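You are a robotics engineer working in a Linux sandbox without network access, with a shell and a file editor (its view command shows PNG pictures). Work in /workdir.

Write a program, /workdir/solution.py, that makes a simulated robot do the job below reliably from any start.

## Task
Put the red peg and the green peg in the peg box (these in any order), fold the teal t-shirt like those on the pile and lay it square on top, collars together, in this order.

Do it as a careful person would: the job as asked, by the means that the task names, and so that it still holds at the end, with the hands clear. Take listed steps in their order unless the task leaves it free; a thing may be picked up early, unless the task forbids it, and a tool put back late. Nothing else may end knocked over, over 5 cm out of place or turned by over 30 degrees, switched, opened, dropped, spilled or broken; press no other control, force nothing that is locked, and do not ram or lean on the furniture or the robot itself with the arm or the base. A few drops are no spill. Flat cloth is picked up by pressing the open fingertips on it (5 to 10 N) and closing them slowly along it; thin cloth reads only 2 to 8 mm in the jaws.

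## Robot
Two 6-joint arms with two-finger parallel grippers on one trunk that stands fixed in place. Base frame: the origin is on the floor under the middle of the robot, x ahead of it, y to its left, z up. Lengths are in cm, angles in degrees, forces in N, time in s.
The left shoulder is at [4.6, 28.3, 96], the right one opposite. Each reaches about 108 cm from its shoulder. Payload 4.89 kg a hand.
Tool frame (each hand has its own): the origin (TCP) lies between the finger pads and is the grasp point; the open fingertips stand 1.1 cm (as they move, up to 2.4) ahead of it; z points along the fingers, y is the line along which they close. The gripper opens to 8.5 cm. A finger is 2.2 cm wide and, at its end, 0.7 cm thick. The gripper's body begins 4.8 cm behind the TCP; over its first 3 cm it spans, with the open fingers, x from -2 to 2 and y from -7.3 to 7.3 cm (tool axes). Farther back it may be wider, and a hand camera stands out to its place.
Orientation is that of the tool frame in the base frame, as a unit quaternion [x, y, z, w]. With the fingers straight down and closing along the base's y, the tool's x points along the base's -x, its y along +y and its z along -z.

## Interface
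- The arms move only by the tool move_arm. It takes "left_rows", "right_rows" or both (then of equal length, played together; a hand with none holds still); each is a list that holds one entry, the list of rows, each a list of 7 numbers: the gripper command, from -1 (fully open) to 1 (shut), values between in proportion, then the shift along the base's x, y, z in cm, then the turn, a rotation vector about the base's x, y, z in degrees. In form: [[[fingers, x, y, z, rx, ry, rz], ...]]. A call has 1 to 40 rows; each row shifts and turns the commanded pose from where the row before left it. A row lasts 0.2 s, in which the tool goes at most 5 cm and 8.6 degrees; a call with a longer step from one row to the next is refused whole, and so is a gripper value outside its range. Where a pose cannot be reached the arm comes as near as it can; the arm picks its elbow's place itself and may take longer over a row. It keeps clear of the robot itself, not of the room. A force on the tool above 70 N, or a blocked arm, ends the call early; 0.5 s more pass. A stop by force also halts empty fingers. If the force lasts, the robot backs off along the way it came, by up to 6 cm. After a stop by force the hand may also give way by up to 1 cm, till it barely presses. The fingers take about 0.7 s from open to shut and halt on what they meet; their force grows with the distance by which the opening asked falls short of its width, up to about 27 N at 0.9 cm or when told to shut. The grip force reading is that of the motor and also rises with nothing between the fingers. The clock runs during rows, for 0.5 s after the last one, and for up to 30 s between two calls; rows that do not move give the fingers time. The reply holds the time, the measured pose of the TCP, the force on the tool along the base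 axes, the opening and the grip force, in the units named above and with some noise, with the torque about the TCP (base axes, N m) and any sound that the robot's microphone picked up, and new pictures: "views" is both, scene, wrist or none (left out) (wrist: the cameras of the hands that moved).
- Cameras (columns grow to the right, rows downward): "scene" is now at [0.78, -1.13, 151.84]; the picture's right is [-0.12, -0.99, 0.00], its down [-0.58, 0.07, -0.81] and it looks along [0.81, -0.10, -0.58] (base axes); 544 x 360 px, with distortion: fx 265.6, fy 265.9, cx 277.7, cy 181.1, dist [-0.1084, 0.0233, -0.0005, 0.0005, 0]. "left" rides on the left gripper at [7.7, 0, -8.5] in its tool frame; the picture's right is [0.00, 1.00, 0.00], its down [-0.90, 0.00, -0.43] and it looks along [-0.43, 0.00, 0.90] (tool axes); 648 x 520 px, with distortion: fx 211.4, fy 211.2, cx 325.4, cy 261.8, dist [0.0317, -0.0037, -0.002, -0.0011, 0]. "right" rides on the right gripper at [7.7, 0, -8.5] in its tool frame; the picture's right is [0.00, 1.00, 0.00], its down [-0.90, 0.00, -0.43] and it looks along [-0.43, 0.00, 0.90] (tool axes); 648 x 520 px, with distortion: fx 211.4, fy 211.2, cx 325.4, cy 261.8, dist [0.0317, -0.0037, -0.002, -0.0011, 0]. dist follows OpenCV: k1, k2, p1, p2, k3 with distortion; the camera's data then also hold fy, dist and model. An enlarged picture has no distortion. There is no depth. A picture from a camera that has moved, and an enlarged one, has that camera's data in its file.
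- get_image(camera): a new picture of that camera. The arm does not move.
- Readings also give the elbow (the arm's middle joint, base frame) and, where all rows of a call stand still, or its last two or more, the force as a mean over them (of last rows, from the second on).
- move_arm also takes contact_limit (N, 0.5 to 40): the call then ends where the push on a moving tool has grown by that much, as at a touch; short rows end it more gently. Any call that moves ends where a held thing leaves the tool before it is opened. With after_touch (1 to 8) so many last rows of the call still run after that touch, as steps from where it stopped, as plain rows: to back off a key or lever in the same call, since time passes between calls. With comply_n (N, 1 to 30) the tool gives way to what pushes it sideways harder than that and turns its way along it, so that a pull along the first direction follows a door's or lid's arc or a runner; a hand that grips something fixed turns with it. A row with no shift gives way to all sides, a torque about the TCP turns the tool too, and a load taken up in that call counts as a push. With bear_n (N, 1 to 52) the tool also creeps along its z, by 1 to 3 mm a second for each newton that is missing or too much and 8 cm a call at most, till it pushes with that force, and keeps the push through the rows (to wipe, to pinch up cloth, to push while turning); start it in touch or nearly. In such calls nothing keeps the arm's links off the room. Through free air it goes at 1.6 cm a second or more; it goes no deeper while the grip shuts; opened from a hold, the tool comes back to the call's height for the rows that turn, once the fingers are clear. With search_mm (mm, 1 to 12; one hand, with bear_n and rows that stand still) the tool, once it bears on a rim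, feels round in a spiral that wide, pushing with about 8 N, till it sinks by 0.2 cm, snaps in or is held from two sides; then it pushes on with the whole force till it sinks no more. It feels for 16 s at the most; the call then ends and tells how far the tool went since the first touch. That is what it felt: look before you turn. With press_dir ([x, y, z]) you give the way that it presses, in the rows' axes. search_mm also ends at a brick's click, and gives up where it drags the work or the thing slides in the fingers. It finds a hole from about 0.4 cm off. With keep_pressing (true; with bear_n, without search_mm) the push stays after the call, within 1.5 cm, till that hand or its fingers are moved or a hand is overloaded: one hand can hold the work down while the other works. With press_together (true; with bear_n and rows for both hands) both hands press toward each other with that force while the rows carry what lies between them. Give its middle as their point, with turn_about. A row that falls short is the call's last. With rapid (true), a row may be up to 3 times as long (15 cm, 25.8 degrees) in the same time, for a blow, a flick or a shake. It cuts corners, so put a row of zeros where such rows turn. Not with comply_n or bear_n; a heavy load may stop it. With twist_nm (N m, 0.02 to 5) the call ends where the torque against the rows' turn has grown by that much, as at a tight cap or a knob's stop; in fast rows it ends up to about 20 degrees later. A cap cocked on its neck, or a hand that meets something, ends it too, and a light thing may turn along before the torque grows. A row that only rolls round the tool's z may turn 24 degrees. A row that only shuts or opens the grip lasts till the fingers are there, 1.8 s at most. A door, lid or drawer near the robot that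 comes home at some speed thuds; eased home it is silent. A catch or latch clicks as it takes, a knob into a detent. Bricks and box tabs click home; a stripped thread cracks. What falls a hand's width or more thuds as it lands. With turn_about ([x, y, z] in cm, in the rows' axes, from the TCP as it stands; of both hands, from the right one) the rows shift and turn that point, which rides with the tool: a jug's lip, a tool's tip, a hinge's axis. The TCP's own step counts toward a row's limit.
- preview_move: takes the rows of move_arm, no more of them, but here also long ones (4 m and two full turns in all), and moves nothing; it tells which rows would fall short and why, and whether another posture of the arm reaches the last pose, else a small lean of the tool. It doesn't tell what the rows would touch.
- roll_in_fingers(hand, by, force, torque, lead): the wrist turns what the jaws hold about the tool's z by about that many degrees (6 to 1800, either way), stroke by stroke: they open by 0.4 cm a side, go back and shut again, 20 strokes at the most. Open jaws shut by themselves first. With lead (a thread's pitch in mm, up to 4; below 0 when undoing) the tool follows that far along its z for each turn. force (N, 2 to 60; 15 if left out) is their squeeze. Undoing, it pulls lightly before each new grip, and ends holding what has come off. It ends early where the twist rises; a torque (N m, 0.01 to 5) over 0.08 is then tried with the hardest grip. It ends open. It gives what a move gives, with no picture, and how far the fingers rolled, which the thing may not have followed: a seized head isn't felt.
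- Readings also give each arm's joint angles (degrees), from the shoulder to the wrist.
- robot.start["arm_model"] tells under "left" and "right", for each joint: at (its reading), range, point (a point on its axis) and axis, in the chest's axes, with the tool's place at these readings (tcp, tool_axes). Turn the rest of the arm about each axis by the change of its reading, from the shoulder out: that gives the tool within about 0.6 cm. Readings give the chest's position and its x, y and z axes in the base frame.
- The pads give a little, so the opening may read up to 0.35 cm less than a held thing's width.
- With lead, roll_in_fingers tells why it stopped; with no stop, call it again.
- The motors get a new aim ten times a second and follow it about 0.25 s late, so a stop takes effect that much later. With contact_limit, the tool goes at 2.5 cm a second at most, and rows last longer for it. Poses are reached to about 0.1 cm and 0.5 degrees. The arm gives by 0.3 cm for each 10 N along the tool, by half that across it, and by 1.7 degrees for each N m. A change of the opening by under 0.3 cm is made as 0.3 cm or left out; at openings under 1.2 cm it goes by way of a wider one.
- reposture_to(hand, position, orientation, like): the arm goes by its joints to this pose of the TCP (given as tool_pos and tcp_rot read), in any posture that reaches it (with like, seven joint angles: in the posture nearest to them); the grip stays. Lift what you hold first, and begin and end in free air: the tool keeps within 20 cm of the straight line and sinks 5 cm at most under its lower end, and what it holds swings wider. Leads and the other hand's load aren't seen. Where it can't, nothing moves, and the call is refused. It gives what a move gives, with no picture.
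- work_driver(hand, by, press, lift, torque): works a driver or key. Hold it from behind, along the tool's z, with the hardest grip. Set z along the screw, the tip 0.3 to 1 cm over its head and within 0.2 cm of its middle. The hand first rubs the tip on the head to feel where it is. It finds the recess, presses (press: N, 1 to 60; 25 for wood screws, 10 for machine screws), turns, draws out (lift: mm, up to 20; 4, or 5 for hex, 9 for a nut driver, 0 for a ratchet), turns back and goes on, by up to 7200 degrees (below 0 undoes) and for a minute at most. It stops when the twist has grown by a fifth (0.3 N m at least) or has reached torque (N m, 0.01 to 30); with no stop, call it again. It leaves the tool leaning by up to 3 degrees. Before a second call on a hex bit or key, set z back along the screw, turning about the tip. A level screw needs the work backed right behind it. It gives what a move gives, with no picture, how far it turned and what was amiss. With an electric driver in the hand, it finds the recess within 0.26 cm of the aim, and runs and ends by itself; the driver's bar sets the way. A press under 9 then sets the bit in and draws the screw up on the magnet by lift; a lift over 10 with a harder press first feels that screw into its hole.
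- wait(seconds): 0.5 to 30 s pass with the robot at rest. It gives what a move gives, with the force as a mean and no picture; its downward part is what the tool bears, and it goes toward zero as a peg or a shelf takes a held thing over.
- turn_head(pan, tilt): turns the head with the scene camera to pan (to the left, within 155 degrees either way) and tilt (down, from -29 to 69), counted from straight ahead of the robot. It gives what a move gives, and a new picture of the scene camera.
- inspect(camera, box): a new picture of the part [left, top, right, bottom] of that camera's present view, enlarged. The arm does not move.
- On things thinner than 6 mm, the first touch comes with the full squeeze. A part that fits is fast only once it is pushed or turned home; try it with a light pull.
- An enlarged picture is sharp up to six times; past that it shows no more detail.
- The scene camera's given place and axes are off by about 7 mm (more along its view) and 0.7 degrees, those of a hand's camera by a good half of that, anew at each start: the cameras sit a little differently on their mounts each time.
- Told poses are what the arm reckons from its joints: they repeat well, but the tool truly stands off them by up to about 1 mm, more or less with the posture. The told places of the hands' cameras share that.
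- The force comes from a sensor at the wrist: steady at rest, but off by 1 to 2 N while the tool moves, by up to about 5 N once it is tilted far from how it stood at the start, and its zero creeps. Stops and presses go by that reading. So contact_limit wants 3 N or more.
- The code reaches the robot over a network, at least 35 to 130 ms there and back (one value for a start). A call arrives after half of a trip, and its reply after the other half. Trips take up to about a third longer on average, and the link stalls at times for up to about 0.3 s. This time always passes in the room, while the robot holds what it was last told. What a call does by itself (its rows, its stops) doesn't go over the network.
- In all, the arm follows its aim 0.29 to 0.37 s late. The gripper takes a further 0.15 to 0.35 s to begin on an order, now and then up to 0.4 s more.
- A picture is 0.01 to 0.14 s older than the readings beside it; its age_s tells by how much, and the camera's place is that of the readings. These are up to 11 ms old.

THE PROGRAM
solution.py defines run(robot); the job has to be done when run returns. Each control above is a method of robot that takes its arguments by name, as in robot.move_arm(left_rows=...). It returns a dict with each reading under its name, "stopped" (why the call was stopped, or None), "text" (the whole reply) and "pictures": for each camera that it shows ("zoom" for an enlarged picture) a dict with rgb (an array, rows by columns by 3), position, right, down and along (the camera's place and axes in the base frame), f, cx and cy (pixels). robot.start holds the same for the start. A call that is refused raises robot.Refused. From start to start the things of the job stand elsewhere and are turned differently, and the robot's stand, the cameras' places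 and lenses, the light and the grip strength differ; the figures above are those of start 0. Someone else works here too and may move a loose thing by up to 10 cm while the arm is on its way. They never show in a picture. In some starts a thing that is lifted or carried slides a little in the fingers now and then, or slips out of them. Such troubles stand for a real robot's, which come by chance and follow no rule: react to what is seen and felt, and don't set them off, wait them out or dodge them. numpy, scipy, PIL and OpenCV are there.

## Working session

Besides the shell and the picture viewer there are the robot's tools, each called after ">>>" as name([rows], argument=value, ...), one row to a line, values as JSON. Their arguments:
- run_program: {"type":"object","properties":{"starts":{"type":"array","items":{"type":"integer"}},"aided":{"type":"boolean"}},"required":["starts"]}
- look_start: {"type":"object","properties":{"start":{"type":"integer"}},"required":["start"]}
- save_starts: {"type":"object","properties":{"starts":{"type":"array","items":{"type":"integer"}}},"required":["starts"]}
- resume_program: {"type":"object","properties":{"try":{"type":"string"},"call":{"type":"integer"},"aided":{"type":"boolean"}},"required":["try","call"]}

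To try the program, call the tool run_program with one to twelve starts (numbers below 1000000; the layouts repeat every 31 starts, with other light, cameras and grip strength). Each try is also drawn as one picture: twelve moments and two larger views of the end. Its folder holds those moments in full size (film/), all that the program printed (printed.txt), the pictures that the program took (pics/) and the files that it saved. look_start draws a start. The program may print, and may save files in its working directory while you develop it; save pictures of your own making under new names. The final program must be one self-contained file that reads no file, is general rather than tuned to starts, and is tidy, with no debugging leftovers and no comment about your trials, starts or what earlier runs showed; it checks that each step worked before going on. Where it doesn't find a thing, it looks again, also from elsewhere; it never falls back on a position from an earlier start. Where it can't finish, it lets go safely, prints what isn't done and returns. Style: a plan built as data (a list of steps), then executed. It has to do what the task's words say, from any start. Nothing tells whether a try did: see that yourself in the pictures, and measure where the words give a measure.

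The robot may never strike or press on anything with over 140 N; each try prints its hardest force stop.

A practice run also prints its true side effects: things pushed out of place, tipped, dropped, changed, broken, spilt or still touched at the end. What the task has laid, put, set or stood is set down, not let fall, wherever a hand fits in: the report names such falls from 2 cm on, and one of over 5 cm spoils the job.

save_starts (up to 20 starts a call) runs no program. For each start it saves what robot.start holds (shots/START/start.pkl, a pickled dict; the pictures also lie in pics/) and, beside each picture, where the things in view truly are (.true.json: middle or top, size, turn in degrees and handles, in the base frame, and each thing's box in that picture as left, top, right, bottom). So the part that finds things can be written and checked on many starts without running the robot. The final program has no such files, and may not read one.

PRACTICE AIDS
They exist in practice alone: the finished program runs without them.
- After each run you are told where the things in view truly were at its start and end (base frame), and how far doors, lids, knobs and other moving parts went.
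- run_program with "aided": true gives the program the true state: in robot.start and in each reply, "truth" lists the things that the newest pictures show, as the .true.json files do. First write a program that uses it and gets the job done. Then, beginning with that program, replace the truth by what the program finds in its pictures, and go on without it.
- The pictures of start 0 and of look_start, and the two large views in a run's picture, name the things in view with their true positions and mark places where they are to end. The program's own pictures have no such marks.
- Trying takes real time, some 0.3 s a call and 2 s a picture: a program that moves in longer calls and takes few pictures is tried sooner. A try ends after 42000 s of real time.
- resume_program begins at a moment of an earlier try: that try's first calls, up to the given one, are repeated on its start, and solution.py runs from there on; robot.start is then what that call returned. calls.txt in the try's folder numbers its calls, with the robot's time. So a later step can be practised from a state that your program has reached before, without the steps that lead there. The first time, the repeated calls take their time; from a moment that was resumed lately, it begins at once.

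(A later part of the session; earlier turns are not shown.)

```bash
cd /workdir/dev; cat p1_base.py; cat p2_vision.py
```

```text
"""Put two pegs in their box, fold a t-shirt and lay it on the pile of folded ones.

The shirt is taken by a corner, stretched along its diagonal to bring out the shoulders, shaken out
face down and folded on the table.  Laying it on the pile takes both hands, so the pile is slid to
where both reach and is pushed back to its place afterwards.  Lengths are in cm, angles in degrees.
"""
from collections import Counter, namedtuple

import cv2
import numpy as np
from scipy import ndimage, optimize
from scipy.spatial.transform import Rotation

HANDS = ('left', 'right')
SIDE = {'left': 1, 'right': -1}
OTHER = {'left': 'right', 'right': 'left'}
UP = np.array([0.0, 0.0, 1.0])
OPEN = 8.5

USUAL_TABLE_HEIGHT = 75.0
WOOD = (0.26, -0.42)        # log(red / green) and log(blue / green) of a wooden top
PEG_THICKNESS = 1.6
BOX_HEIGHT = 3.5
PILE_HEIGHT = 6.2

# The shirt's pattern: t runs from the collar to the hem, s across.
SHIRT_LENGTH = 46.4
BODY_HALF_WIDTH = 17.0
DIAGONAL_HOLD = 51.0
SHOULDER_HOLD = 13.5
COLLAR_EDGE = [(4.6, -14.4), (0.0, -6.0), (1.5, -3.0), (2.0, 0.0), (1.5, 3.0), (0.0, 6.0), (4.6, 14.4)]

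# The shake: (ahead of the farthest point, height) of the fingertips, one row each.
SHAKE = [(-11, 47), (-12, 46), (-27, 46), (-41, 46), (-28, 52), (-15, 46), (-2, 46), (-5, 52),
         (-1, 39), (0, 24), (0, 10), (-1, 5)]


class Trouble(Exception):
    """A step did not work."""


# ---------------------------------------------------------------- geometry

def vec(*values):
    return np.array(values, float)


def heading(az):
    return vec(np.cos(np.radians(az)), np.sin(np.radians(az)), 0)


def azimuth(v):
    return float(np.degrees(np.arctan2(v[1], v[0])))


def wrap(angle, period=360):
    return (angle + period / 2) % period - period / 2


def gap(p, q):
    return float(np.hypot(p[0] - q[0], p[1] - q[1]))


def level(p, z):
    return vec(p[0], p[1], z)


def turn(axis, angle):
    return Rotation.from_rotvec(axis * angle, degrees=True)


class Frame:
    """A place on the table and a direction."""

    def __init__(self, origin, az):
        self.origin, self.az = np.array(origin, float), az
        self.x, self.y = heading(az), heading(az + 90)

    def at(self, ahead=0.0, left=0.0, up=0.0):
        return self.origin + ahead * self.x + left * self.y + up * UP

    def local(self, points):
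        shift = np.asarray(points)[..., :2] - self.origin[:2]
        return np.stack([shift @ self.x[:2], shift @ self.y[:2]], -1)

    def moved(self, ahead=0.0, left=0.0, angle=0.0):
        return Frame(self.at(ahead, left), self.az + angle)


class Rect(Frame):
    """A rectangle round its frame's origin."""

    def __init__(self, origin, az, length, width):
        super().__init__(origin, az)
        self.length, self.width = length, width

    def corners(self):
        return np.array([self.at(a * self.length / 2, b * self.width / 2)
                         for a, b in ((1, 1), (-1, 1), (-1, -1), (1, -1))])

    def placed(self, origin, az):
        return Rect(origin, az, self.length, self.width)

    def facing(self, az):
        """The same rectangle, with the one of its four directions that lies nearest to az."""
        quarters = round(wrap(az - self.az) / 90)
        size = (self.width, self.length) if quarters % 2 else (self.length, self.width)
        return Rect(self.origin, wrap(self.az + 90 * quarters), *size)


def collar_edge(s):
    return float(np.interp(s, [p[1] for p in COLLAR_EDGE], [p[0] for p in COLLAR_EDGE]))


# ---------------------------------------------------------------- arms

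def tool(yaw, tilt=0.0, towards=None):
    """Fingers down and closing across yaw, their tips then swung by tilt towards a direction."""
    towards = yaw if towards is None else towards
    return turn(heading(towards - 90), tilt) * turn(UP, yaw) * Rotation.from_quat([0, 1, 0, 0])


def tip_lead(opening):
    """How far the fingertips stand ahead of the grasp point."""
    return 2.4 - 1.3 * (opening / OPEN) ** 2.2


def corner_drop(rot):
    """How far a leaning fingertip's lower corner lies under its middle."""
    return 1.1 * abs(rot.as_matrix()[2, 0])


def arm_base(hand):
    return vec(6, 42 * SIDE[hand], 96)


def outward(hand, point):
    return azimuth(point - arm_base(hand))


def nearest_hand(point):
    return min(HANDS, key=lambda hand: gap(point, arm_base(hand)))


def margins(hand, tip, rot):
    """What the arm has to spare at this fingertip pose: in its stretch and in its joints' ranges."""
    upper, fore = 42.5, 39.2
    x_axis, _, z_axis = rot.as_matrix().T
    wrist = tip - 26.6 * z_axis - arm_base(hand)
    pan = azimuth(wrist) + SIDE[hand] * np.degrees(np.arcsin(13.4 / max(np.hypot(*wrist[:2]), 13.5)))
    link = np.cross(z_axis, heading(pan + 90))
    link /= max(np.linalg.norm(link), 1e-9)
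    out, up = (wrist - 10 * link) @ heading(pan), (wrist - 10 * link)[2]
    span = np.hypot(out, up)
    elbow = np.arccos(np.clip((span ** 2 - upper ** 2 - fore ** 2) / (2 * upper * fore), -1, 1))
    shoulder = np.arctan2(out, up) - np.arctan2(fore * np.sin(elbow), upper + fore * np.cos(elbow))
    pitch = shoulder + elbow + np.arctan2(link[2], link @ heading(pan))
    roll = np.arctan2(z_axis @ np.cross(link, x_axis), -link @ x_axis)
    spare = vec(112, 150, 273, 175) - np.degrees([shoulder, elbow, pitch, abs(roll)])
    return 81.5 - span, spare.min() / 3


def slack(hand, tip, rot):
    return min(margins(hand, tip, rot))


def stretched(hand, tip, rot):
    """This orientation, leaned outward as far as the arm's length calls for."""
    for tilt in range(0, 80):
        leaned = turn(heading(outward(hand, tip) - 90), tilt) * rot
        if margins(hand, tip, leaned)[0] > 0.6:
            return leaned
    return rot


def least_tilt(poses, least=0, most=34):
    """The smallest tilt at which all of poses(tilt), as (hand, tip, rot), can be reached; else None."""
    for tilt in np.arange(least, most + 1, 2.0):
        if all(slack(*pose) > 0.8 for pose in poses(tilt)):
            return tilt
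    return None


def natural_yaw(hand, point, axis):
    """The direction along an axis that points away from the arm."""
    away = outward(hand, point) - 10 * SIDE[hand]
    return away + wrap(axis - away, 180)


def upright(hand, points, axis, least=0, most=34):
    """An orientation that closes across the axis, with level fingertips, and reaches all points."""
    yaw = natural_yaw(hand, points[0], axis)
    tilt = least_tilt(lambda t: [(hand, p, tool(yaw, t)) for p in points], least, most)
    return None if tilt is None else tool(yaw, tilt)


def pair(frame, ahead, up, width, tilt=0.0, lean=0.0):
    """Both hands side by side, closing along the frame, tilted forward and leaning apart."""
    return {hand: (frame.at(ahead, SIDE[hand] * width / 2, up),
                   turn(frame.x, -SIDE[hand] * lean) * tool(frame.az - 90 * SIDE[hand], tilt, frame.az))
            for hand in HANDS}


def listed(key):
    return [(hand, *key[hand][:2]) for hand in HANDS if hand in key]


def jaws(opening, hands=HANDS, rows=1):
    return dict({hand: (None, None, opening) for hand in hands}, rows=rows)


def pause(rows=1):
    return {'rows': rows}


class Arms:
    """Moves the fingertips through keys: {hand: (tip, rot, opening), 'rows': at least, 'step': cm a row}.

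    What a key leaves out stays as it is.
    """

    def __init__(self, robot):
        self.robot, self.reading = robot, robot.start
        self.opening = {hand: robot.start[hand + '_opening'] for hand in HANDS}

    def rot(self, hand):
        return Rotation.from_quat(self.reading[hand + '_tcp_rot'])

    def tip(self, hand):
        return vec(*self.reading[hand + '_tool_pos']) + tip_lead(self.opening[hand]) * self.rot(hand).apply(UP)

    def width(self, hand):
        return self.reading[hand + '_opening']

    def holds(self, hand):
        return self.opening[hand] == 0 and self.width(hand) > 0.08

    def rows(self, keys):
        hands = [hand for hand in HANDS if any(hand in key for key in keys)]
        rows = {hand: [] for hand in hands}
        state = {hand: (self.tip(hand), self.rot(hand), self.opening[hand]) for hand in hands}
        for key in keys:
            count, step, legs = key.get('rows', 1), key.get('step', 4.9), {}
            for hand in hands:
                tip0, rot0, open0 = state[hand]
                asked = (*key.get(hand, ()), None, None, None)
                tip, rot, opening = (old if new is None else new for new, old in zip(asked, state[hand]))
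                rot = stretched(hand, tip, rot)
                shift = tip - tip_lead(opening) * rot.apply(UP) - tip0 + tip_lead(open0) * rot0.apply(UP)
                twist = (rot * rot0.inv()).as_rotvec(degrees=True)
                legs[hand], state[hand] = (open0, opening, shift, twist), (tip, rot, opening)
                count = max(count, int(np.ceil(np.linalg.norm(shift) / step)),
                            int(np.ceil(np.linalg.norm(twist) / (1.7 * max(step, 5)))))
            for hand, (open0, opening, shift, twist) in legs.items():
                for width in np.linspace(open0, opening, count + 1)[1:]:
                    grip = np.clip(1 - 2 * width / OPEN, -1, 1)
                    rows[hand].append([float(x) for x in (grip, *shift / count, *twist / count)])
        return rows, state

    def move(self, *keys, feel=None):
        """Play the keys.  With feel (N) the move may end at a touch; tells whether it did."""
        rows, goal = self.rows(keys)
        options = {'contact_limit': feel} if feel else {}
        if any(key.get('step', 0) > 5 for key in keys):
            options['rapid'] = True
        for first in range(0, len(next(iter(rows.values()))), 40):
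            part = {hand + '_rows': [own[first:first + 40]] for hand, own in rows.items()}
            self.reading = self.robot.move_arm(**part, **options)
            if self.reading['stopped']:
                break
        before = dict(self.opening)
        self.opening.update({hand: goal[hand][2] for hand in goal})
        missed = any(np.linalg.norm(self.tip(hand) - goal[hand][0]) > 2.5 for hand in goal)
        if self.reading['stopped'] or missed:
            for hand in goal:
                shut = self.width(hand) < 2.2 and 0 in (before[hand], goal[hand][2])
                self.opening[hand] = 0 if shut else self.width(hand)
            if not (feel and self.reading['stopped']):
                raise Trouble(self.reading['stopped'] or 'an arm fell short of its aim')
        return bool(self.reading['stopped'])


# ---------------------------------------------------------------- pictures

def project(picture, points):
    shift = points - np.asarray(picture['position'])
    depth = shift @ np.asarray(picture['along'])
    x, y = (shift @ np.asarray(picture[axis]) / np.maximum(depth, 1e-3) for axis in ('right', 'down'))
    r2 = np.minimum(x * x + y * y, 10)
    if picture.get('dist') is not None:
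        k1, k2, p1, p2, k3 = picture['dist']
        gain = 1 + k1 * r2 + k2 * r2 ** 2 + k3 * r2 ** 3
        x, y = (x * gain + 2 * p1 * x * y + p2 * (r2 + 2 * x * x),
                y * gain + p1 * (r2 + 2 * y * y) + 2 * p2 * x * y)
    pixels = np.stack([picture['f'] * x + picture['cx'], picture.get('fy', picture['f']) * y + picture['cy']], -1)
    pixels[(depth <= 0) | (r2 > 4.5)] = -1000
    return pixels.astype(np.float32)


def chroma(rgb):
    logs = np.log(rgb.astype(np.float32) + 4)
    return np.stack([logs[..., 0] - logs[..., 1], logs[..., 2] - logs[..., 1], logs[..., 1]], -1)


def disc(radius):
    size = 2 * int(round(radius)) + 1
    return cv2.getStructuringElement(cv2.MORPH_ELLIPSE, (size, size))


class Top:
    """A picture redrawn from above at one height, and sorted into colours measured against the table's."""

    def __init__(self, picture, centre, z, half=45, scale=4):
        self.scale, self.z, self.eye = scale, z, np.asarray(picture['position'])
        self.corner = vec(centre[0], centre[1]) - half + 0.5 / scale
        steps = np.arange(int(2 * half * scale)) / scale
        self.grid = np.stack(np.meshgrid(self.corner[0] + steps, self.corner[1] + steps, indexing='ij'), -1)
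        pixels = project(picture, np.dstack([self.grid, np.full(self.grid.shape[:2], z)]))
        rgb = cv2.GaussianBlur(np.ascontiguousarray(picture['rgb']), (3, 3), 0.7)
        inside = ((pixels > 1) & (pixels < vec(rgb.shape[1], rgb.shape[0]) - 2)).all(-1)
        inside[[0, -1]] = inside[:, [0, -1]] = False
        sample = chroma(rgb[::4, ::4]).reshape(-1, 3)
        wood = sample[(np.abs(sample[:, :2] - WOOD) < 0.12).all(-1)]
        wood = np.median(wood, 0) if len(wood) > 50 else vec(*WOOD, 4.8)
        a, b, light = np.moveaxis(chroma(cv2.remap(rgb, pixels, None, cv2.INTER_LINEAR)) - wood, -1, 0)
        grey = (a > -0.42) & (a < -0.09) & (b > 0.17) & (b < 0.6)
        self.seen = inside & ~self.grown(self.cleaned(grey & (light < -0.95), 0.5), 0.8)
        self.table = inside & (np.abs(a) < 0.12) & (np.abs(b) < 0.14)
        self.blue = inside & (a < -0.3) & (b > 0.66)
        self.teal = inside & (a < -0.4) & (b > 0.2) & (b < 0.66) & (b < 0.1 - 0.85 * a) & (light > -1.3)
        self.red = inside & (a > 0.28) & (b > -0.15)
        self.green = inside & (a < -0.33) & (b < 0.12)
        self.white = inside & grey & (light > -0.5)

    def grown(self, mask, radius):
        return cv2.dilate(mask.astype(np.uint8), disc(radius * self.scale)) > 0

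    def cleaned(self, mask, radius):
        return cv2.morphologyEx(mask.astype(np.uint8), cv2.MORPH_OPEN, disc(radius * self.scale)) > 0

    def closed(self, mask, radius):
        return ndimage.binary_fill_holes(~self.cleaned(~mask, radius))

    def area(self, mask):
        return mask.sum() / self.scale ** 2

    def blobs(self, mask, least, most):
        labels, _ = ndimage.label(mask)
        areas = np.bincount(labels.ravel()) / self.scale ** 2
        return [labels == i for i in np.argsort(-areas) if i and least <= areas[i] <= most][:12]

    def rim_share(self, blob, mask):
        rim = self.grown(blob, 2.2) & ~self.grown(blob, 1.0) & self.seen
        return mask[rim].mean() if rim.any() else 0.0

    def contour(self, blob):
        line = max(cv2.findContours(blob.astype(np.uint8), cv2.RETR_EXTERNAL, cv2.CHAIN_APPROX_NONE)[0], key=len)
        return line[:, 0, ::-1] / self.scale + self.corner

    def rect(self, blob, z):
        (x, y), (length, width), az = cv2.minAreaRect(self.contour(blob).astype(np.float32))
        return Rect((x, y, z), az, length + 1 / self.scale, width + 1 / self.scale)

    def read(self, field, points):
        cells = (points - self.corner) * self.scale
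        return ndimage.map_coordinates(field, [cells[..., 0], cells[..., 1]], order=1, mode='nearest')

    def fit(self, blob, line, guesses, z, usable=None):
        """Lay a line (the blob on its right) on the blob's edge; gives its frame and the mean misfit."""
        inward = ndimage.distance_transform_edt(blob) - ndimage.distance_transform_edt(~blob) - blob + 0.5
        inward /= self.scale
        weight = (self.seen if usable is None else self.seen & usable).astype(float)
        points, normals = sampled(line)
        offsets = vec(0, 1.5, -1.5)[:, None]
        probes = points + offsets[..., None] * normals

        def misfit(poses):
            x, y, angle = (poses[..., i, None, None] for i in range(3))
            cos, sin = np.cos(angle / 15), np.sin(angle / 15)
            places = np.stack([x + cos * probes[..., 0] - sin * probes[..., 1],
                               y + sin * probes[..., 0] + cos * probes[..., 1]], -1)
            errors = np.minimum(np.abs(self.read(inward, places) - 0.9 * offsets), 1.5)
            counts = self.read(weight, places)
            return (errors * counts + 0.4 * (1 - counts)).mean((-1, -2))

        starts = np.array([[*guess.origin[:2], 15 * np.radians(guess.az)] for guess in guesses])
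        simplex = np.vstack([np.zeros(3), 0.8 * np.eye(3)])
        best = min((optimize.minimize(misfit, start, method='Nelder-Mead',
                                      options={'xatol': 0.05, 'fatol': 0.003, 'initial_simplex': start + simplex})
                    for start in starts[np.argsort(misfit(starts))[:5]]), key=lambda result: result.fun)
        return Frame((*best.x[:2], z), wrap(np.degrees(best.x[2] / 15))), float(best.fun)


def sampled(line):
    """Points about 1 cm apart along a line, and the normals to its right."""
    points, normals = [], []
    for start, end in zip(np.array(line[:-1]), np.array(line[1:])):
        length = np.linalg.norm(end - start)
        count = max(int(round(length)), 1)
        points += [start + (end - start) * (i + 0.5) / count for i in range(count)]
        normals += [vec(end[1] - start[1], start[0] - end[0]) / length] * count
    return np.array(points), np.array(normals)


def rect_line(rect):
    a, b = rect.length / 2, rect.width / 2
    return [(-a, -b), (-a, b), (a, b), (a, -b), (-a, -b)]


def shirt_line(half_width):
    """The outline of the flat shirt without its sleeves, or with its sides folded in to a half width."""
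    collar = [(collar_edge(s), s) for s in np.linspace(-1, 1, 21) * min(half_width, 14.4)]
    return collar + [(20, half_width), (SHIRT_LENGTH, half_width), (SHIRT_LENGTH, -half_width),
                     (20, -half_width), collar[0]]


def see_shirt(top):
    cloth = top.cleaned(top.teal, 0.5)
    blobs = [blob for blob in top.blobs(cloth, 60, 6000) if top.rim_share(blob, top.table | top.white) > 0.4]
    blobs.sort(key=lambda blob: top.rim_share(blob, top.table) < 0.25)
    if not blobs:
        return None
    print_patch = top.grown(top.red, 0.6) & top.closed(blobs[0], 5) & ~top.table
    return ndimage.binary_fill_holes(blobs[0] | print_patch)


def see_box(top, z):
    blobs = [blob for blob in top.blobs(top.closed(top.blue, 0.7), 70, 330) if top.rim_share(blob, top.table) > 0.4]
    return top.rect(blobs[0], z) if blobs else None


def see_pile(top, z):
    """The top shirt of the pile, pointing from its print to its collar."""
    for blob in top.blobs(top.cleaned(top.closed(top.cleaned(top.white, 0.4) | top.red, 0.6), 2), 280, 800):
        if top.rim_share(blob, top.table) > 0.3 and top.area(blob & top.red) > 5:
            rect = top.rect(blob, z)
            return rect.facing(azimuth(rect.origin[:2] - top.grid[blob & top.red].mean(0)))
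    return None


def see_peg(top, colour, z):
    found = []
    for blob in top.blobs(~top.cleaned(~getattr(top, colour), 0.4), 2.5, 32):
        points = top.grid[blob]
        axis = np.linalg.eigh(np.cov(points.T))[1][:, 1]
        spans = Frame(points.mean(0), azimuth(axis)).local(points)
        (near, right), (far, left) = np.percentile(spans, [1, 99], axis=0)
        bare = top.rim_share(blob, top.table | top.blue | top.green | top.red)
        if 4 < far - near < 11 and left - right < 5 and top.rim_share(blob, top.white) < 0.25:
            middle = points.mean(0) + axis * (near + far) / 2
            found.append((bare - 0.1 * abs(far - near - 7), Frame((*middle, z), azimuth(axis))))
    return max(found, key=lambda item: item[0])[1] if found else None


def see_edge(top, near):
    """The table's edge on the robot's side, as a frame abreast of a point on the table, facing inward."""
    table = max(top.blobs(top.cleaned(top.closed(top.table, 0.8), 1), 500, 1e5), key=np.sum, default=None)
    if table is None:
        return None
    points = top.contour(table)
    points = points[top.read(top.grown(~top.seen, 1.5).astype(float), points) == 0] - near[:2]
    best = (0, None, None)
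    for az in azimuth(near) + np.arange(-70, 70, 0.5):
        depths = points @ heading(az)[:2]
        counts, bins = np.histogram(depths, np.arange(-60, -2, 0.5))
        counts = counts[1:] + counts[:-1]
        if counts.max() > best[0]:
            best = (counts.max(), az, np.abs(depths - bins[counts.argmax() + 1]) < 0.7)
    if best[0] < 25 * top.scale:
        return None
    inliers = points[best[2]]
    az = best[1] + wrap(azimuth(np.linalg.eigh(np.cov(inliers.T))[1][:, 0]) - best[1], 180)
    return Frame(level(near, top.z) + heading(az) * (inliers.mean(0) @ heading(az)[:2]), az)
```

```bash
cd /workdir/dev; sed -n 1,380p p3_job.py
```

```text
# ---------------------------------------------------------------- the job

class Job:
    """The steps of the job, and what they know of the table."""

    def __init__(self, robot):
        self.robot, self.arms = robot, Arms(robot)
        self.z = USUAL_TABLE_HEIGHT
        self.table = None           # on the near edge, facing inward
        self.table_span = None      # how far the table runs to the right and to the left of that frame
        self.lane = None            # on the near edge, in the middle of the work area
        self.places = {}            # where each thing was last seen
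        self.box_home = self.pile_home = self.pile = None
        self.pile_height = PILE_HEIGHT
        self.rider = None           # outline of the laid shirt in the pile's frame
        self.fold_width = self.fold_length = None
        self.lead = 'left'          # the hand that takes the first corner
        self.shirt = None           # at the collar, facing the hem
        self.outline = None         # the shirt's points in that frame
        self.packet = None          # the folded shirt, facing its collar

    # ------------------------------------------------------------ moving about

    def above(self, point, height):
        return level(point, self.z + height)

    def travel(self, goals, clear=12.0):
        """Go to {hand: (tip, rot, opening)} through free air, by way of a height that clears the things."""
        arms, rise, halfway, over = self.arms, {}, {}, {}
        for hand, (tip, rot, *_) in goals.items():
            start = arms.tip(hand)
            if start[2] < self.z + clear:
                rise[hand] = (self.above(start, clear),)
            over[hand] = (level(tip, max(tip[2], self.z + clear)), *goals[hand][1:])
            if (rot * arms.rot(hand).inv()).magnitude() > np.radians(110):
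                middle = (level(start, max(start[2], self.z + clear)) + over[hand][0]) / 2
                halfway[hand] = (middle, tool(outward(hand, middle)))
        down = {hand: goal for hand, goal in goals.items() if goal[0][2] < self.z + clear}
        arms.move(*[dict(key, step=step) for key, step in ((rise, 4.9), (halfway, 10), (over, 10), (down, 4.9)) if key],
                  pause())

    def parked(self, hand):
        return vec(45, 52 * SIDE[hand], self.z + 31), tool(-20 * SIDE[hand]), OPEN

    def alone(self, hand, pose):
        """Goals for one hand, with the other out of its way unless it is holding something."""
        other = OTHER[hand]
        busy = self.arms.holds(other) or gap(self.arms.tip(other), self.parked(other)[0]) < 2
        return {hand: pose} if busy else {hand: pose, other: self.parked(other)}

    def park(self):
        self.travel({hand: self.parked(hand) for hand in HANDS})

    def touch(self, hand, depth):
        """Go down till the fingertips touch; gives their height."""
        arms = self.arms
        if not arms.move({hand: (arms.tip(hand) - depth * UP,), 'step': 0.5}, feel=4):
            raise Trouble('felt nothing under the fingers')
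        return arms.tip(hand)[2] - corner_drop(arms.rot(hand))

    # ------------------------------------------------------------ looking

    def picture(self, camera):
        return self.robot.get_image(camera=camera)['pictures'][camera]

    def view(self, point, height=26.0, back=0.0, tilt=0.0, hand=None, az=None):
        """A picture from a hand that stands over a point, or that far back from it."""
        hand = hand or nearest_hand(point)
        az = outward(hand, point) if az is None else az
        tip = self.above(point - back * heading(az), height)
        for _ in range(20):
            if slack(hand, tip, tool(az, tilt)) > 0.8:
                break
            tip = tip - heading(outward(hand, tip))
        self.travel(self.alone(hand, (tip, tool(az, tilt), OPEN)))
        return self.picture(hand)

    def detect(self, thing, picture, centre, half, scale=4):
        if thing == 'box':
            return see_box(Top(picture, centre, self.z + BOX_HEIGHT, half, scale), self.z)
        if thing == 'pile':
            return see_pile(Top(picture, centre, self.z + self.pile_height - 1, half, scale), self.z)
        top = Top(picture, centre, self.z + PEG_THICKNESS / 2, half, scale)
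        if thing == 'shirt':
            blob = see_shirt(top)
            return None if blob is None else Frame((*top.grid[blob].mean(0), self.z), 0)
        return see_peg(top, thing, self.z)

    def glance(self, pan):
        """Look over the table with the head and note what shows."""
        picture = self.robot.turn_head(pan=pan, tilt=40)['pictures']['scene']
        centre = self.places.get('shirt', 90 * heading(pan))
        for thing in ('shirt', 'box', 'pile', 'red', 'green'):
            found = self.detect(thing, picture, centre, 65, 3)
            if found:
                self.places[thing] = found.origin
        return picture

    def find(self, thing):
        """See a thing from close above; if it isn't where it was, search with the head and the hands."""
        shirt = self.places['shirt']
        searches = [None, 0, shirt, shirt + 25 * self.table.y, shirt - 25 * self.table.y, 30, -30]
        for search in searches:
            if isinstance(search, int):
                self.park()
                self.glance(search)
            elif search is not None:
                found = self.detect(thing, self.view(search, 36, 10), search, 55, 3)
                if not found:
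                    continue
                self.places[thing] = found.origin
            for _ in range(2):
                place = self.places.get(thing)
                if place is None:
                    break
                height, back = (30, -2) if thing == 'pile' else (22, -3)
                found = self.detect(thing, self.view(place, height, back), place, 30)
                if not found:
                    break
                self.places[thing] = found.origin
                if gap(found.origin, place) < 5:
                    return found
        raise Trouble(f'cannot find the {thing}' + (' peg' if thing in ('red', 'green') else ''))

    def look_at_lane(self, ahead, height=38.0, left=0.0):
        """The shirt from above: the top view and the shirt's patch in it."""
        spot = self.lane.at(ahead, left)
        for hand in sorted(HANDS, key=lambda hand: gap(spot, arm_base(hand))):
            top = Top(self.view(spot, height, 0, 12, hand, self.lane.az), self.lane.at(22, left), self.z + 0.5)
            blob = see_shirt(top)
            if blob is not None:
                self.places['shirt'] = vec(*top.grid[blob].mean(0), self.z)
                return top, blob
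        self.park()
        self.glance(0)
        raise Trouble('cannot see the shirt')

    def survey(self):
        self.park()
        for pan in (0, -30, 30):
            scene = self.glance(pan)
            if len(self.places) == 5:
                break
        if 'shirt' not in self.places:
            raise Trouble('cannot find the shirt')
        heap = self.places['shirt']
        for back in (12, 22, 4):
            picture = self.view(heap, 34, back)
            self.table = see_edge(Top(picture, heap, self.z, 55, 3), heap)
            if self.table:
                break
        else:
            raise Trouble("cannot find the table's edge")
        self.feel_table(Top(picture, heap, self.z, 55, 3))
        self.table = see_edge(Top(picture, heap, self.z, 55, 3), heap) or self.table
        self.table.origin[2] = self.z
        top = Top(scene, heap, self.z, 90, 2)
        bare = self.table.local(top.grid[max(top.blobs(top.cleaned(top.table, 2), 500, 1e5), key=np.sum)])
        self.table_span = np.percentile(bare[np.abs(bare[:, 0] - 22) < 14, 1], [0.3, 99.7])
        self.lane = self.table

    def feel_table(self, top):
        free = ndimage.distance_transform_edt(top.table) / top.scale
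        spot = top.grid.reshape(-1, 2)[np.argmax(np.minimum(free, 7) - 0.05 * np.linalg.norm(top.grid, axis=-1))]
        spot = self.above(spot, 8)
        hand = nearest_hand(spot)
        self.travel(self.alone(hand, (spot, tool(outward(hand, spot)), 3.2)))
        self.z = self.touch(hand, 18)

    # ------------------------------------------------------------ pegs

    def stow_peg(self, colour):
        for _ in range(7):
            box, peg = self.find('box'), self.find(colour)
            if (np.abs(box.local(peg.origin)) < vec(box.length, box.width) / 2 - 1.5).all():
                return
            hand, tilt, relay = self.plan_carry(peg, box)
            try:
                if self.take_peg(hand, colour, peg, tilt):
                    self.carry_peg(hand, colour, box, tilt, relay)
            except Trouble:
                self.let_go()
        raise Trouble(f'the {colour} peg does not get into the box')

    def plan_carry(self, peg, box):
        """The hand and its tilt, and a spot to hand the peg on if no hand reaches both it and the box."""
        def tilt_for(hand, goal, axis):
            return least_tilt(lambda t: [(hand, self.above(p, h), tool(natural_yaw(hand, p, az), t))
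                                         for p, az in ((peg.origin, peg.az), (goal, axis)) for h in (0.5, 9)], most=28)

        def towards_box(hand):
            return box.facing(outward(hand, box.origin)).az

        ways = [(tilt_for(hand, box.origin + 2 * heading(outward(hand, box.origin)), towards_box(hand)), hand, None)
                for hand in HANDS]
        if all(way[0] is None for way in ways):
            relay = self.table.moved(5.5, self.table.local(self.places['shirt'])[1], 90)
            ways = [(tilt_for(hand, relay.origin, relay.az), hand, relay) for hand in HANDS]
        ways = [way for way in ways if way[0] is not None]
        if not ways:
            raise Trouble('a peg is out of reach')
        tilt, hand, relay = min(ways, key=lambda way: (way[0], gap(peg.origin, arm_base(way[1]))))
        return hand, tilt, relay

    def take_peg(self, hand, colour, peg, tilt):
        arms = self.arms
        rot = tool(natural_yaw(hand, peg.origin, peg.az), tilt)
        self.travel(self.alone(hand, (self.above(peg.origin, 0.5) - 6 * rot.apply(UP), rot, 4.6)))
        now = self.detect(colour, self.picture(hand), peg.origin, 16, 6)
        if not now or gap(now.origin, peg.origin) > 2 or abs(wrap(now.az - peg.az, 180)) > 20:
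            return False
        rot = turn(UP, wrap(now.az - peg.az, 180)) * rot
        grip = self.above(now.origin, 0.35 + corner_drop(rot))
        arms.move({hand: (grip - 3.5 * rot.apply(UP), rot)})
        if arms.move({hand: (grip,), 'step': 0.5}, feel=8) and arms.tip(hand)[2] > grip[2] + 0.6:
            return False
        arms.move(jaws(0, [hand], 2), pause())
        if not 0.5 < arms.width(hand) < 2.6:
            arms.move(jaws(4.6, [hand]))
            return False
        return True

    def carry_peg(self, hand, colour, box, tilt, relay):
        arms = self.arms
        goal = relay or box.facing(outward(hand, box.origin))
        rot = tool(natural_yaw(hand, goal.origin, goal.az), tilt)
        heap = self.table.local(self.places['shirt'])[1]
        keys = [{hand: (self.above(arms.tip(hand), 5),)}]
        if not relay and (self.table.local(arms.tip(hand))[1] - heap) * (self.table.local(goal.origin)[1] - heap) < 0:
            keys.append({hand: (self.table.at(7, heap, 5.5),)})
        hover = self.above(goal.origin, 5 if relay else 9)
        arms.move(*keys, {hand: (hover + (0 if relay else 1) * heading(azimuth(hover)), rot)}, pause())
        spot, floor = goal.origin, 0.0
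        if not relay:
            picture = self.picture(hand)
            now = self.detect('box', picture, box.origin, 24)
            if now and gap(now.origin, box.origin) > 3:
                self.places['box'] = now.origin
                return self.carry_peg(hand, colour, now, tilt, None)
            spot, floor = goal.at(0, 2.0 if colour == 'red' else -2.0), 0.4
        self.places[colour] = spot
        low = self.above(spot, floor + 0.4 + corner_drop(rot))
        arms.move({hand: (low + 5 * UP,)})
        if arms.move({hand: (low,), 'step': 0.5}, feel=5) and arms.tip(hand)[2] > low[2] + 2.2:
            arms.move({hand: (low + 8 * UP,)})
            raise Trouble('the peg struck something')
        arms.move(jaws(2.9, [hand]), pause(), {hand: (low + 8 * UP,)})

    # ------------------------------------------------------------ making room

    def lane_slack(self, lane):
        """What the arms have to spare at the farthest poses of the folding, if it is done in this lane."""
        poses = listed(pair(lane, 32, 46, 2 * SHOULDER_HOLD, 55)) + listed(pair(lane, 27, 1, 15, 0, 34))
        poses += listed(pair(lane.moved(0, -24), 19, 8, 15, 0, 34))
        flaps = [max(min(slack(hand, lane.at(34, side * s, 1), tool(lane.az, 34)) for s in (5.8, 16)) for hand in HANDS)
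                 for side in (1, -1)]
        return min(*flaps, *(slack(*pose) for pose in poses))

    def make_room(self):
        table = self.table
        box, pile = self.find('box'), self.find('pile')
        self.fold_width = self.fold_width or pile.width + 0.6
        self.fold_length = self.fold_length or pile.length + 1.0
        box_side, pile_side = table.local(box.corners())[:, 1].min(), table.local(pile.corners())[:, 1].max()
        box_room = self.table_span[1] - table.local(box.origin)[1] - 9
        pile_room = table.local(pile.origin)[1] - self.table_span[0] - 14

        def shifts(left):
            return max(left + 24.5 - box_side, 0), max(pile_side - left + 26, 0)

        def merit(left):
            box_shift, pile_shift = shifts(left)
            excess = max(box_shift - box_room, 0) + max(pile_shift - pile_room, 0)
            return min(self.lane_slack(table.moved(0, left)), 2.5) - excess - 0.02 * box_shift - 0.06 * pile_shift

        left = max(np.arange(-40.0, 40.0), key=lambda v: merit(v) - 0.005 * abs(2 * v - box_side - pile_side))
        self.lane = table.moved(0, left)
        box_shift, pile_shift = shifts(left)
        if pile_shift > 1.5:
            self.slide_pile(Frame(pile.origin - min(pile_shift + 1, pile_room) * table.y, pile.az))
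        if box_shift > 1.5:
            self.box_home = self.box_home or box
            self.move_box(Frame(box.origin + min(box_shift + 1, box_room) * table.y, box.az))

    def move_box(self, goal):
        """Take the box by a wall and set it down at the goal."""
        arms = self.arms
        for _ in range(4):
            box = self.find('box').facing(goal.az)
            if gap(box.origin, goal.origin) < 1.5 and abs(wrap(box.az - goal.az)) < 8:
                return
            hand, ways = nearest_hand((box.origin + goal.origin) / 2), []
            for a, b in ((1, 0), (0, 1), (-1, 0), (0, -1)):
                wall = (a * (box.length / 2 - 0.4), b * (box.width / 2 - 0.4), 2.2)
                rot = upright(hand, [box.at(*wall), goal.at(*wall)], box.az + 90 * abs(a), most=26)
                if rot is not None:
                    ways.append((gap(box.at(*wall), arm_base(hand)) - 100 * rot.apply(-UP)[2], wall, rot))
            if not ways:
                raise Trouble('the box is out of reach')
            _, wall, rot = min(ways, key=lambda way: way[0])
            self.travel(self.alone(hand, (box.at(*wall) + 3.5 * UP, rot, 3.4)))
            if arms.move({hand: (box.at(*wall),), 'step': 0.5}, feel=6):
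                continue
            arms.move(jaws(0, [hand], 2), pause())
            try:
                if arms.holds(hand):
                    self.places['box'] = goal.origin
                    arms.move({hand: (goal.at(*wall) + 0.1 * UP, turn(UP, wrap(goal.az - box.az)) * rot), 'step': 2}, pause())
            except Trouble:
                self.places['box'] = level(arms.tip(hand), self.z)
            arms.move(jaws(3, [hand]), pause())
        raise Trouble('the box does not go where it should')

    def restore_box(self):
        if self.box_home:
            self.move_box(self.box_home)
            self.box_home = None

    # ------------------------------------------------------------ the pile

    def track_pile(self, expected):
        """The pile's frame, from the outline of the uppermost shirt over the table."""
        z = self.z + self.pile_height + (-1 if self.rider is None else 1)
        self.places['pile'] = expected.origin
        for height, back in ((32, -2), (38, 8)):
            top = Top(self.view(expected.origin, height, back), expected.origin, z, 32)
            shrink = (top.z - self.z) / (top.eye[2] - self.z)
            below = top.grid + (top.grid - top.eye[:2]) * shrink / (1 - shrink)
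            usable = self.table.local(below)[..., 0] > 1
            if self.rider is None:
                cloth = top.cleaned(top.closed(top.cleaned(top.white & usable, 0.4) | top.red, 0.6), 2)
                blob, line = max(top.blobs(cloth, 150, 900), key=np.sum, default=None), rect_line(self.pile_home)
            else:
                blob, line, usable = see_shirt(top), self.rider, None
            if blob is not None:
                guesses = [Frame(origin, expected.az + angle) for angle in (-20, -10, 0, 10, 20)
                           for origin in (expected.origin, top.grid[blob].mean(0))]
                found, misfit = top.fit(blob, line, guesses, self.z, usable)
                if misfit < 0.8:
                    self.places['pile'] = found.origin
                    return self.pile_home.placed(found.origin, found.az)
        raise Trouble('cannot make out the pile')

    def slide_pile(self, goal):
        """Press on the bare pile and draw it along."""
        arms = self.arms
        if self.pile_home is None:
            self.pile_home = self.pile = self.find('pile')
        for _ in range(4):
            pile = self.pile = self.track_pile(self.pile)
            if gap(pile.origin, goal.origin) < 1.8 and abs(wrap(pile.az - goal.az)) < 6:
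                return
            hand = nearest_hand((pile.origin + goal.origin) / 2)
            rot = upright(hand, [pile.at(0, 0, 9), goal.at(0, 0, 6)], pile.az)
            if rot is None:
                raise Trouble('the pile is out of reach')
            self.travel(self.alone(hand, (pile.at(0, 0, self.pile_height + 2.5), rot, 8.0)))
            self.pile_height = self.touch(hand, 6) - self.z
            press = arms.tip(hand) - 0.65 * UP
            self.pile = pile.placed(goal.origin, goal.az)
            arms.move({hand: (press,)}, pause(),
                      {hand: (level(goal.origin, press[2]), turn(UP, wrap(goal.az - pile.az)) * rot), 'step': 1.6}, pause())
        raise Trouble('the pile does not slide')

    def fetch_pile(self):
        """Bring the pile beside the folded shirt, as far in on the table as both hands can still lay it."""
        side = self.lane.local(self.packet.corners())[:, 1].min() - self.fold_width / 2 - 3.5
        for ahead in np.arange(14.0, 5.0, -1):
            goal = self.lane.moved(ahead, side)
            if least_tilt(lambda lean: listed(pair(goal, 12, self.pile_height + 2, 15, 0, lean)), 14, 26):
                break
        self.slide_pile(goal)

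    def restore_pile(self):
        """Push the pile back by its sides, with the fingers spread so that it keeps its direction."""
        home = self.pile_home
        for attempt in range(8):
            if home is None:
```

```bash
cd /workdir/dev; sed -n 380,710p p3_job.py
```

```text
            if home is None:
                return
            pile = self.pile = self.track_pile(self.pile)
            error, twist = gap(pile.origin, home.origin), wrap(home.az - pile.az)
            if error < 0.8 + 0.25 * attempt and abs(twist) < 3 + attempt:
                return
            self.push_pile(pile, home)
        raise Trouble('the pile is not back in its place')

    def push_pile(self, pile, home):
        twist = wrap(home.az - pile.az)
        halfway = pile.placed(pile.origin, pile.az + twist / 2)
        ways = []
        for quarter in range(4):
            face = halfway.facing(halfway.az + 90 * quarter)
            ahead, left = face.local(home.origin)
            left = np.clip(left, -0.55 * max(ahead, 0), 0.55 * max(ahead, 0))
            start = Frame(pile.origin, face.az - twist / 2)
            end = Frame(face.at(max(ahead, 0), left), face.az + twist / 2)
            contact = (-face.length / 2 - 1.6, -face.length / 2 * left / max(ahead, 0.1), 1.0)
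            run_up = start.at(*contact) - 4 * start.x
            for hand in HANDS:
                yaw = natural_yaw(hand, run_up, start.az)
                rots = [tool(yaw + angle, 18, start.az + angle) for angle in (0, twist)]
                spare = min(slack(hand, run_up, rots[0]), slack(hand, end.at(*contact), rots[1]))
                if spare > 0:
                    merit = gap(end.origin, home.origin) - 0.01 * min(spare, 15)
                    ways.append((merit, hand, run_up, start.at(*contact), end.at(*contact), rots, end))
        if not ways:
            raise Trouble('the pile is out of reach')
        _, hand, run_up, first, last, rots, end = min(ways, key=lambda way: way[0])
        self.travel(self.alone(hand, (run_up + 3 * UP, rots[0], OPEN)), clear=15)
        self.pile = pile.placed(end.origin, home.az)
        self.arms.move({hand: (run_up,)}, {hand: (first,), 'step': 1.5}, {hand: (last, rots[1]), 'step': 1.5}, pause(),
                       {hand: (last - 4 * end.x,)})

    # ------------------------------------------------------------ handling cloth

    def pinch(self, spots, opening=3.2, height=0.05, clear=10.0):
        """Press the open fingertips on the cloth at {hand: (point, rot)} and close them along it."""
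        arms = self.arms
        low = {hand: (self.above(point, height + corner_drop(rot)), rot, opening) for hand, (point, rot) in spots.items()}
        goals = {hand: (tip + 2.2 * UP, rot, opening) for hand, (tip, rot, _) in low.items()}
        self.travel(self.alone(*next(iter(goals.items()))) if len(goals) == 1 else goals, clear)
        arms.move(dict(low, rows=2), pause(), jaws(0, spots, 4), pause())
        self.check_hold(spots)

    def check_hold(self, hands=HANDS):
        if not all(self.arms.holds(hand) for hand in hands):
            raise Trouble('a hand has no cloth')

    def let_go(self):
        """Set down on the table whatever the hands hold, and open them."""
        arms = self.arms
        holding = [hand for hand in HANDS if arms.holds(hand)]
        try:
            if holding and self.lane:
                middle = self.lane.local(np.mean([arms.tip(hand) for hand in holding], 0))
                spots = {hand: self.lane.local(arms.tip(hand)) - middle for hand in holding}
                height = max(arms.tip(hand)[2] for hand in holding) - self.z
                ahead, left = max(middle[0], 24 if height > 12 else 6), np.clip(middle[1], -12, 12)
                for up in (max(height, 8), 3):
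                    arms.move({hand: (self.lane.at(ahead + a, left + 0.7 * b, up), tool(self.lane.az - 60 * SIDE[hand]))
                               for hand, (a, b) in spots.items()}, feel=None if up > 3 else 8)
        except Trouble:
            pass
        arms.move(jaws(4.5, rows=2), pause())

    def take_corner(self, hand, top, blob, direction):
        """Pinch the corner of the shirt that lies farthest in a direction."""
        points = top.grid[blob]
        points = points[self.table.local(points)[:, 0] > 1]
        points = points[np.linalg.norm(points - arm_base(hand)[:2], axis=1) < 103]
        if not len(points):
            raise Trouble('the shirt is out of reach')
        reach = points @ direction[:2]
        corner = points[reach > reach.max() - 0.5].mean(0)
        out = azimuth(corner - points[np.linalg.norm(points - corner, axis=1) < 6].mean(0))
        spot = self.above(corner, 0) - 1.1 * heading(out)
        rot = upright(hand, [spot], out + 90)
        self.pinch({hand: (spot, stretched(hand, spot, tool(natural_yaw(hand, spot, out + 90))) if rot is None else rot)},
                   3.5, clear=11)

    def lay_diagonal(self):
        """Hang the shirt by a corner, take the corner that hangs lowest, and lay it stretched between them."""
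        arms, lane, first = self.arms, self.lane, self.lead
        second, side = OTHER[first], SIDE[first]
        left = lane.local(self.places['shirt'])[1]
        self.take_corner(first, *self.look_at_lane(10, 36, left + 4 * side), side * lane.y)
        rot = tool(lane.az - 60 * side)
        arms.move({first: (self.above(arms.tip(first), 18),)}, {first: (lane.at(15, -6 * side, 62), rot), 'step': 6}, pause(2),
                  {first: (lane.at(15, -8 * side, 56),)}, {first: (lane.at(15, 22 * side, 35), rot), 'step': 3.5}, pause())
        self.check_hold([first])
        top = Top(self.view(lane.at(13, -9 * side), 22, 0, 0, second, lane.az), lane.at(15, -5 * side), self.z + 0.5, 30)
        blob = max(top.blobs(top.cleaned(top.teal, 0.4), 30, 1e4), key=np.sum, default=None)
        if blob is None:
            raise Trouble('cannot see the trailing corner')
        self.take_corner(second, top, blob, -side * lane.y)
        span = DIAGONAL_HOLD
        arms.move({second: (lane.at(14, -12 * side, 20),), first: (lane.at(14, 22 * side, 42),)},
                  pair(lane, 10, 42, span - 8), pair(lane, 2, 37, span), pause())
        self.check_hold()
        end = {first: (lane.at(33, 23 * side, 1.5),), second: (lane.at(37, (23 - span) * side, 9),)}
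        drop = {second: (lane.at(36, -18 * side, 2),)}
        arms.move(pair(lane, -6, 30, span), pair(lane, -4, 16, span), pair(lane, 6, 9, span),
                  pair(lane.moved(0, -2 * side), 24, 9, span), end, drop)
        self.check_hold()
        arms.move(jaws(4.5, rows=2), pause())

    def find_collar(self):
        top, blob = self.look_at_lane(8)
        guesses = [Frame(point - 6 * heading(az + 90)[:2], az) for point in top.contour(blob)[::4] for az in range(0, 360, 6)]
        collar, misfit = top.fit(blob, COLLAR_EDGE, guesses, self.z)
        if misfit > 0.42 or abs(wrap(collar.az - self.lane.az)) > 80:
            raise Trouble('the shoulders do not lie free')
        return collar

    def shake_out(self):
        """Take the shirt by its shoulders, swing it out over the table and draw it back flat."""
        arms, lane, collar = self.arms, self.lane, self.find_collar()
        width = 2 * SHOULDER_HOLD
        spots = pair(collar, collar_edge(SHOULDER_HOLD) + 0.8, 0, width)
        for hand, (point, rot) in spots.items():
            leaned = upright(hand, [point], collar.az + 90)
            spots[hand] = (point, rot if slack(hand, point, rot) > 0.8 or leaned is None else leaned)
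        self.pinch(spots)
        width += 0.5
        for far in np.arange(40.0, 20.0, -1):
            tilt = least_tilt(lambda t: [pose for ahead, up in SHAKE for pose in listed(pair(lane, far + ahead, up, width, t))],
                              25, 45 if far > 35 else 61)
            if tilt:
                break
        swing = [dict(pair(lane, far + ahead, up, width, tilt or 55), step=14.9) for ahead, up in SHAKE]
        arms.move({hand: (self.above(arms.tip(hand), 10),) for hand in HANDS}, pair(lane, 14, 34, width),
                  pair(lane, 14, 47, width, 25), dict(swing[0], step=3), pause(4))
        self.check_hold()
        arms.move(*swing[1:])
        arms.move(dict(pair(lane, 12, 4, width, 20), step=4), dict(pair(lane, 6.5, 1, width, 20), step=2.5))
        self.check_hold()
        arms.move(jaws(4, rows=2), pause(), pair(lane, 3.5, 1.5, width, 20))

    def fit_shirt(self, half_width):
        top, blob = self.look_at_lane(9, 40)
        guesses = [self.lane.moved(ahead, left, angle) for ahead in (0, 2, 4) for left in (-3, 0, 3) for angle in (-6, 0, 6)]
        self.shirt, misfit = top.fit(blob, shirt_line(half_width), guesses, self.z)
        return top, blob, misfit

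    def spread(self):
        self.lay_diagonal()
        for _ in range(3):
            self.shake_out()
            top, blob, _ = self.fit_shirt(BODY_HALF_WIDTH)
            if top.area(blob & top.red) > 15:
                self.lead = OTHER[self.lead]
                raise Trouble('the shirt lies face up')
            t, s = np.moveaxis(self.shirt.local(top.grid), -1, 0)
            body = (t > 6) & (t < SHIRT_LENGTH - 1) & (np.abs(s) < BODY_HALF_WIDTH - 1) & top.seen
            if top.area(body & ~blob) < 30 and abs(wrap(self.shirt.az - self.lane.az)) < 12:
                self.outline = self.shirt.local(top.grid[blob])
                return
        raise Trouble('the shirt does not lie flat')

    # ------------------------------------------------------------ folding

    def fold_in(self, side, t, edge):
        """Pinch the shirt's edge at t and turn it over the line of the side fold."""
        shirt, line = self.shirt, self.fold_width / 2 - 0.3
        radius = edge - 2.4 - line
        out = side * shirt.y
        ways = []
        for along in np.arange(t, t - 8, -1.0):
            spots = [shirt.at(along, side * (edge - 0.8)), shirt.at(along, side * (line - radius - 1), 1)]
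            ways = [(hand, upright(hand, spots, shirt.az), spots[0]) for hand in HANDS]
            ways = sorted((way for way in ways if way[1] is not None), key=lambda way: gap(way[2], arm_base(way[0])))
            if ways:
                break
        if not ways:
            raise Trouble("the shirt's side is out of reach")
        hand, rot, spot = ways[0]
        self.pinch({hand: (spot, rot)})
        hinge = shirt.at(along, side * line)
        arc = [{hand: (hinge + radius * (a * out + b * UP) + UP,), 'step': 4} for a, b in ((0.9, 0.55), (0.1, 0.85), (-0.6, 0.55))]
        end = hinge - radius * out + (1.2 + corner_drop(rot)) * UP
        self.arms.move(*arc, {hand: (end,), 'step': 3}, {hand: (end - 0.5 * out, None, 3.5), 'rows': 2}, pause(2),
                       {hand: (end - 2 * out,)})

    def edge_at(self, side, t):
        across = side * self.outline[np.abs(self.outline[:, 0] - t) < 1.1, 1]
        return np.percentile(across, 99) if len(across) else 0.0

    def fold_sides(self):
        for t in (HEM_PINCH, SLEEVE_PINCH):
            for side in (1, -1):
                self.fold_in(side, t, self.edge_at(side, t))
        half = self.fold_width / 2
        for attempt in range(4):
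            top, blob, misfit = self.fit_shirt(half)
            self.outline = self.shirt.local(top.grid[blob])
            edge, side, t = max((self.edge_at(side, t), side, t) for side in (1, -1) for t in np.arange(5.0, 42.0))
            if edge < half + 2.6 and misfit < 0.85:
                return
            if attempt == 3 or edge < half + 2.6:
                raise Trouble('the sides are not folded straight')
            self.fold_in(side, t, edge + 0.5)

    def fold_half(self):
        """Draw the strip nearer by its collar end, and turn that end over onto the hem."""
        arms, strip = self.arms, self.shirt
        depth, opening, width = COLLAR_PINCH
        lean = 14
        self.pinch(pair(strip, depth - opening / 2, 0, width, 0, lean), opening, 0.1)
        line = strip.moved(-self.lane.local(strip.origin)[0])
        free = self.fold_length - depth + 0.5
        hem = 3 + SHIRT_LENGTH - self.fold_length - 0.8
        arms.move(dict(pair(line, 6, 8, width, 0, lean), step=3), dict(pair(line, -1, 15, width, 0, lean), step=3),
                  dict(pair(line, -5, 18, width, 0, lean), step=2), pause())
        self.check_hold()
        top = Top(self.picture('left'), line.at(hem), self.z + 0.6, 22)
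        points = line.local(top.grid[top.cleaned(top.teal, 0.5)])
        points = points[np.abs(points[:, 1]) < 5]
        if len(points):
            hem = np.clip(np.percentile(points[:, 0], 99), hem - 5, hem + 5)
        crease = hem - (SHIRT_LENGTH - self.fold_length - 0.8)
        arc = [dict(pair(line, crease + a * free, b * free + 1.5, width, 0, lean), step=step)
               for a, b, step in ((0.05, 0.85, 4.9), (0.6, 0.62, 4.9), (0.9, 0.22, 4.9), (1.0, 0.05, 2))]
        arms.move(*arc, pause())
        self.check_hold()
        arms.move(jaws(4, rows=2), pause(2), dict(pair(line, crease + free + 3.5, 2.2, width, 0, lean), step=1.5))
        self.measure_packet()

    def measure_packet(self):
        top, blob = self.look_at_lane(8, 28)
        self.packet = top.rect(blob, self.z).facing(self.lane.az)
        if (abs(self.packet.width - self.fold_width) > 4.5 or abs(self.packet.length - self.fold_length) > 4
                or top.area(blob) < 0.78 * self.packet.width * self.packet.length):
            raise Trouble('the fold is not square')

    def stack(self):
        """Take the folded shirt by its collar end, through all layers, and lay it on the pile."""
        arms = self.arms
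        self.measure_packet()
        packet, pile = self.packet, self.pile
        depth, opening, width = PACKET_PINCH
        hold = packet.length / 2 - depth

        def hands(frame, ahead, up, leans, step=4.9):
            key = {hand: (frame.at(ahead, SIDE[hand] * width / 2, up),
                          turn(frame.x, -SIDE[hand] * leans[hand]) * tool(frame.az - 90)) for hand in HANDS}
            return dict(key, step=step)

        def leans_for(frame, ahead, up):
            return {hand: least_tilt(lambda lean: [(hand, *hands(frame, ahead, up, dict.fromkeys(HANDS, lean))[hand])], 14) or 34
                    for hand in HANDS}

        leans = leans_for(packet, hold + opening / 2, 0.5)
        spots = hands(packet, hold + opening / 2, 0, leans)
        self.pinch({hand: spots[hand] for hand in HANDS}, opening, 0.15)
        hang, top = packet.length - depth, self.pile_height
        arms.move(hands(packet, hold - 1, 7, leans, 3), hands(packet, hold - 9, hang, leans, 4),
                  hands(packet, hold - 12, hang + top + 4, leans))
        self.check_hold()
        near, leans = hold - hang, leans_for(pile, hold + 1, top + 2)
        drape = [(near - 1, hang, 2), (near + 0.3 * hang, 0.75 * hang, 3), (near + 0.7 * hang, 0.35 * hang, 3), (hold, 2.2, 2)]
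        arms.move(hands(pile, near - 2, top + hang + 4, leans, 4), pause(2),
                  *[hands(pile, ahead, top + up, leans, step) for ahead, up, step in drape], pause())
        self.check_hold()
        arms.move(jaws(4, rows=2), pause(2), hands(pile, hold + 3.5, top + 2.6, leans, 1.5))
        self.check_stack()

    def check_stack(self):
        pile = self.pile
        top = Top(self.view(pile.origin, 32, -2), pile.origin, self.z + self.pile_height + 1, 32)
        blob = see_shirt(top)
        if blob is None:
            raise Trouble('the shirt is not on the pile')
        line = pile.local(top.contour(blob)[::6])
        clockwise = np.sum(line[:-1, 0] * line[1:, 1] - line[:-1, 1] * line[1:, 0]) < 0
        self.rider = list(line if clockwise else line[::-1])
        edges = np.abs(np.percentile(pile.local(top.grid[blob]), [0.5, 99.5], axis=0))
        if np.abs(edges - vec(self.fold_length, self.fold_width) / 2).max() > 2.3:
            raise Trouble('the shirt is not square on the pile')


HEM_PINCH, SLEEVE_PINCH = 36.0, 13.0
COLLAR_PINCH = (5.4, 4.4, 18.0)
PACKET_PINCH = (4.4, 5.2, 15.0)

Step = namedtuple('Step', 'name action arguments tries again_from tidying', defaults=((), 2, None, False))

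PLAN = [
    Step('look over the table', Job.survey),
    Step('put the red peg in the box', Job.stow_peg, ('red',)),
    Step('put the green peg in the box', Job.stow_peg, ('green',)),
    Step('make room for folding', Job.make_room),
    Step('spread the shirt face down', Job.spread, tries=5),
    Step('fold its sides in', Job.fold_sides, tries=3, again_from=Job.spread),
    Step('fold it in half', Job.fold_half, tries=3, again_from=Job.spread),
    Step('bring the pile within reach', Job.fetch_pile),
    Step('lay the shirt on the pile', Job.stack, tries=1),
    Step('push the pile back', Job.restore_pile, tidying=True),
    Step('put the box back', Job.restore_box, tidying=True),
    Step('take the hands clear', Job.park, tidying=True),
]


def run(robot):
    job, failures, undone, index = Job(robot), Counter(), [], 0
    while index < len(PLAN):
        step = PLAN[index]
        index += 1
        if undone and not step.tidying:
            undone.append(step.name)
            continue
        try:
            step.action(job, *step.arguments)
        except (Trouble, robot.Refused) as trouble:
            print(f'{step.name}: {trouble}')
            failures[step.name] += 1
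            try:
                job.let_go()
            except (Trouble, robot.Refused):
                pass
            if failures[step.name] >= step.tries:
                undone.append(step.name)
            else:
                index = [other.action for other in PLAN].index(step.again_from) if step.again_from else index - 1
    print('Not done: ' + '; '.join(undone) if undone else 'Done.')
```

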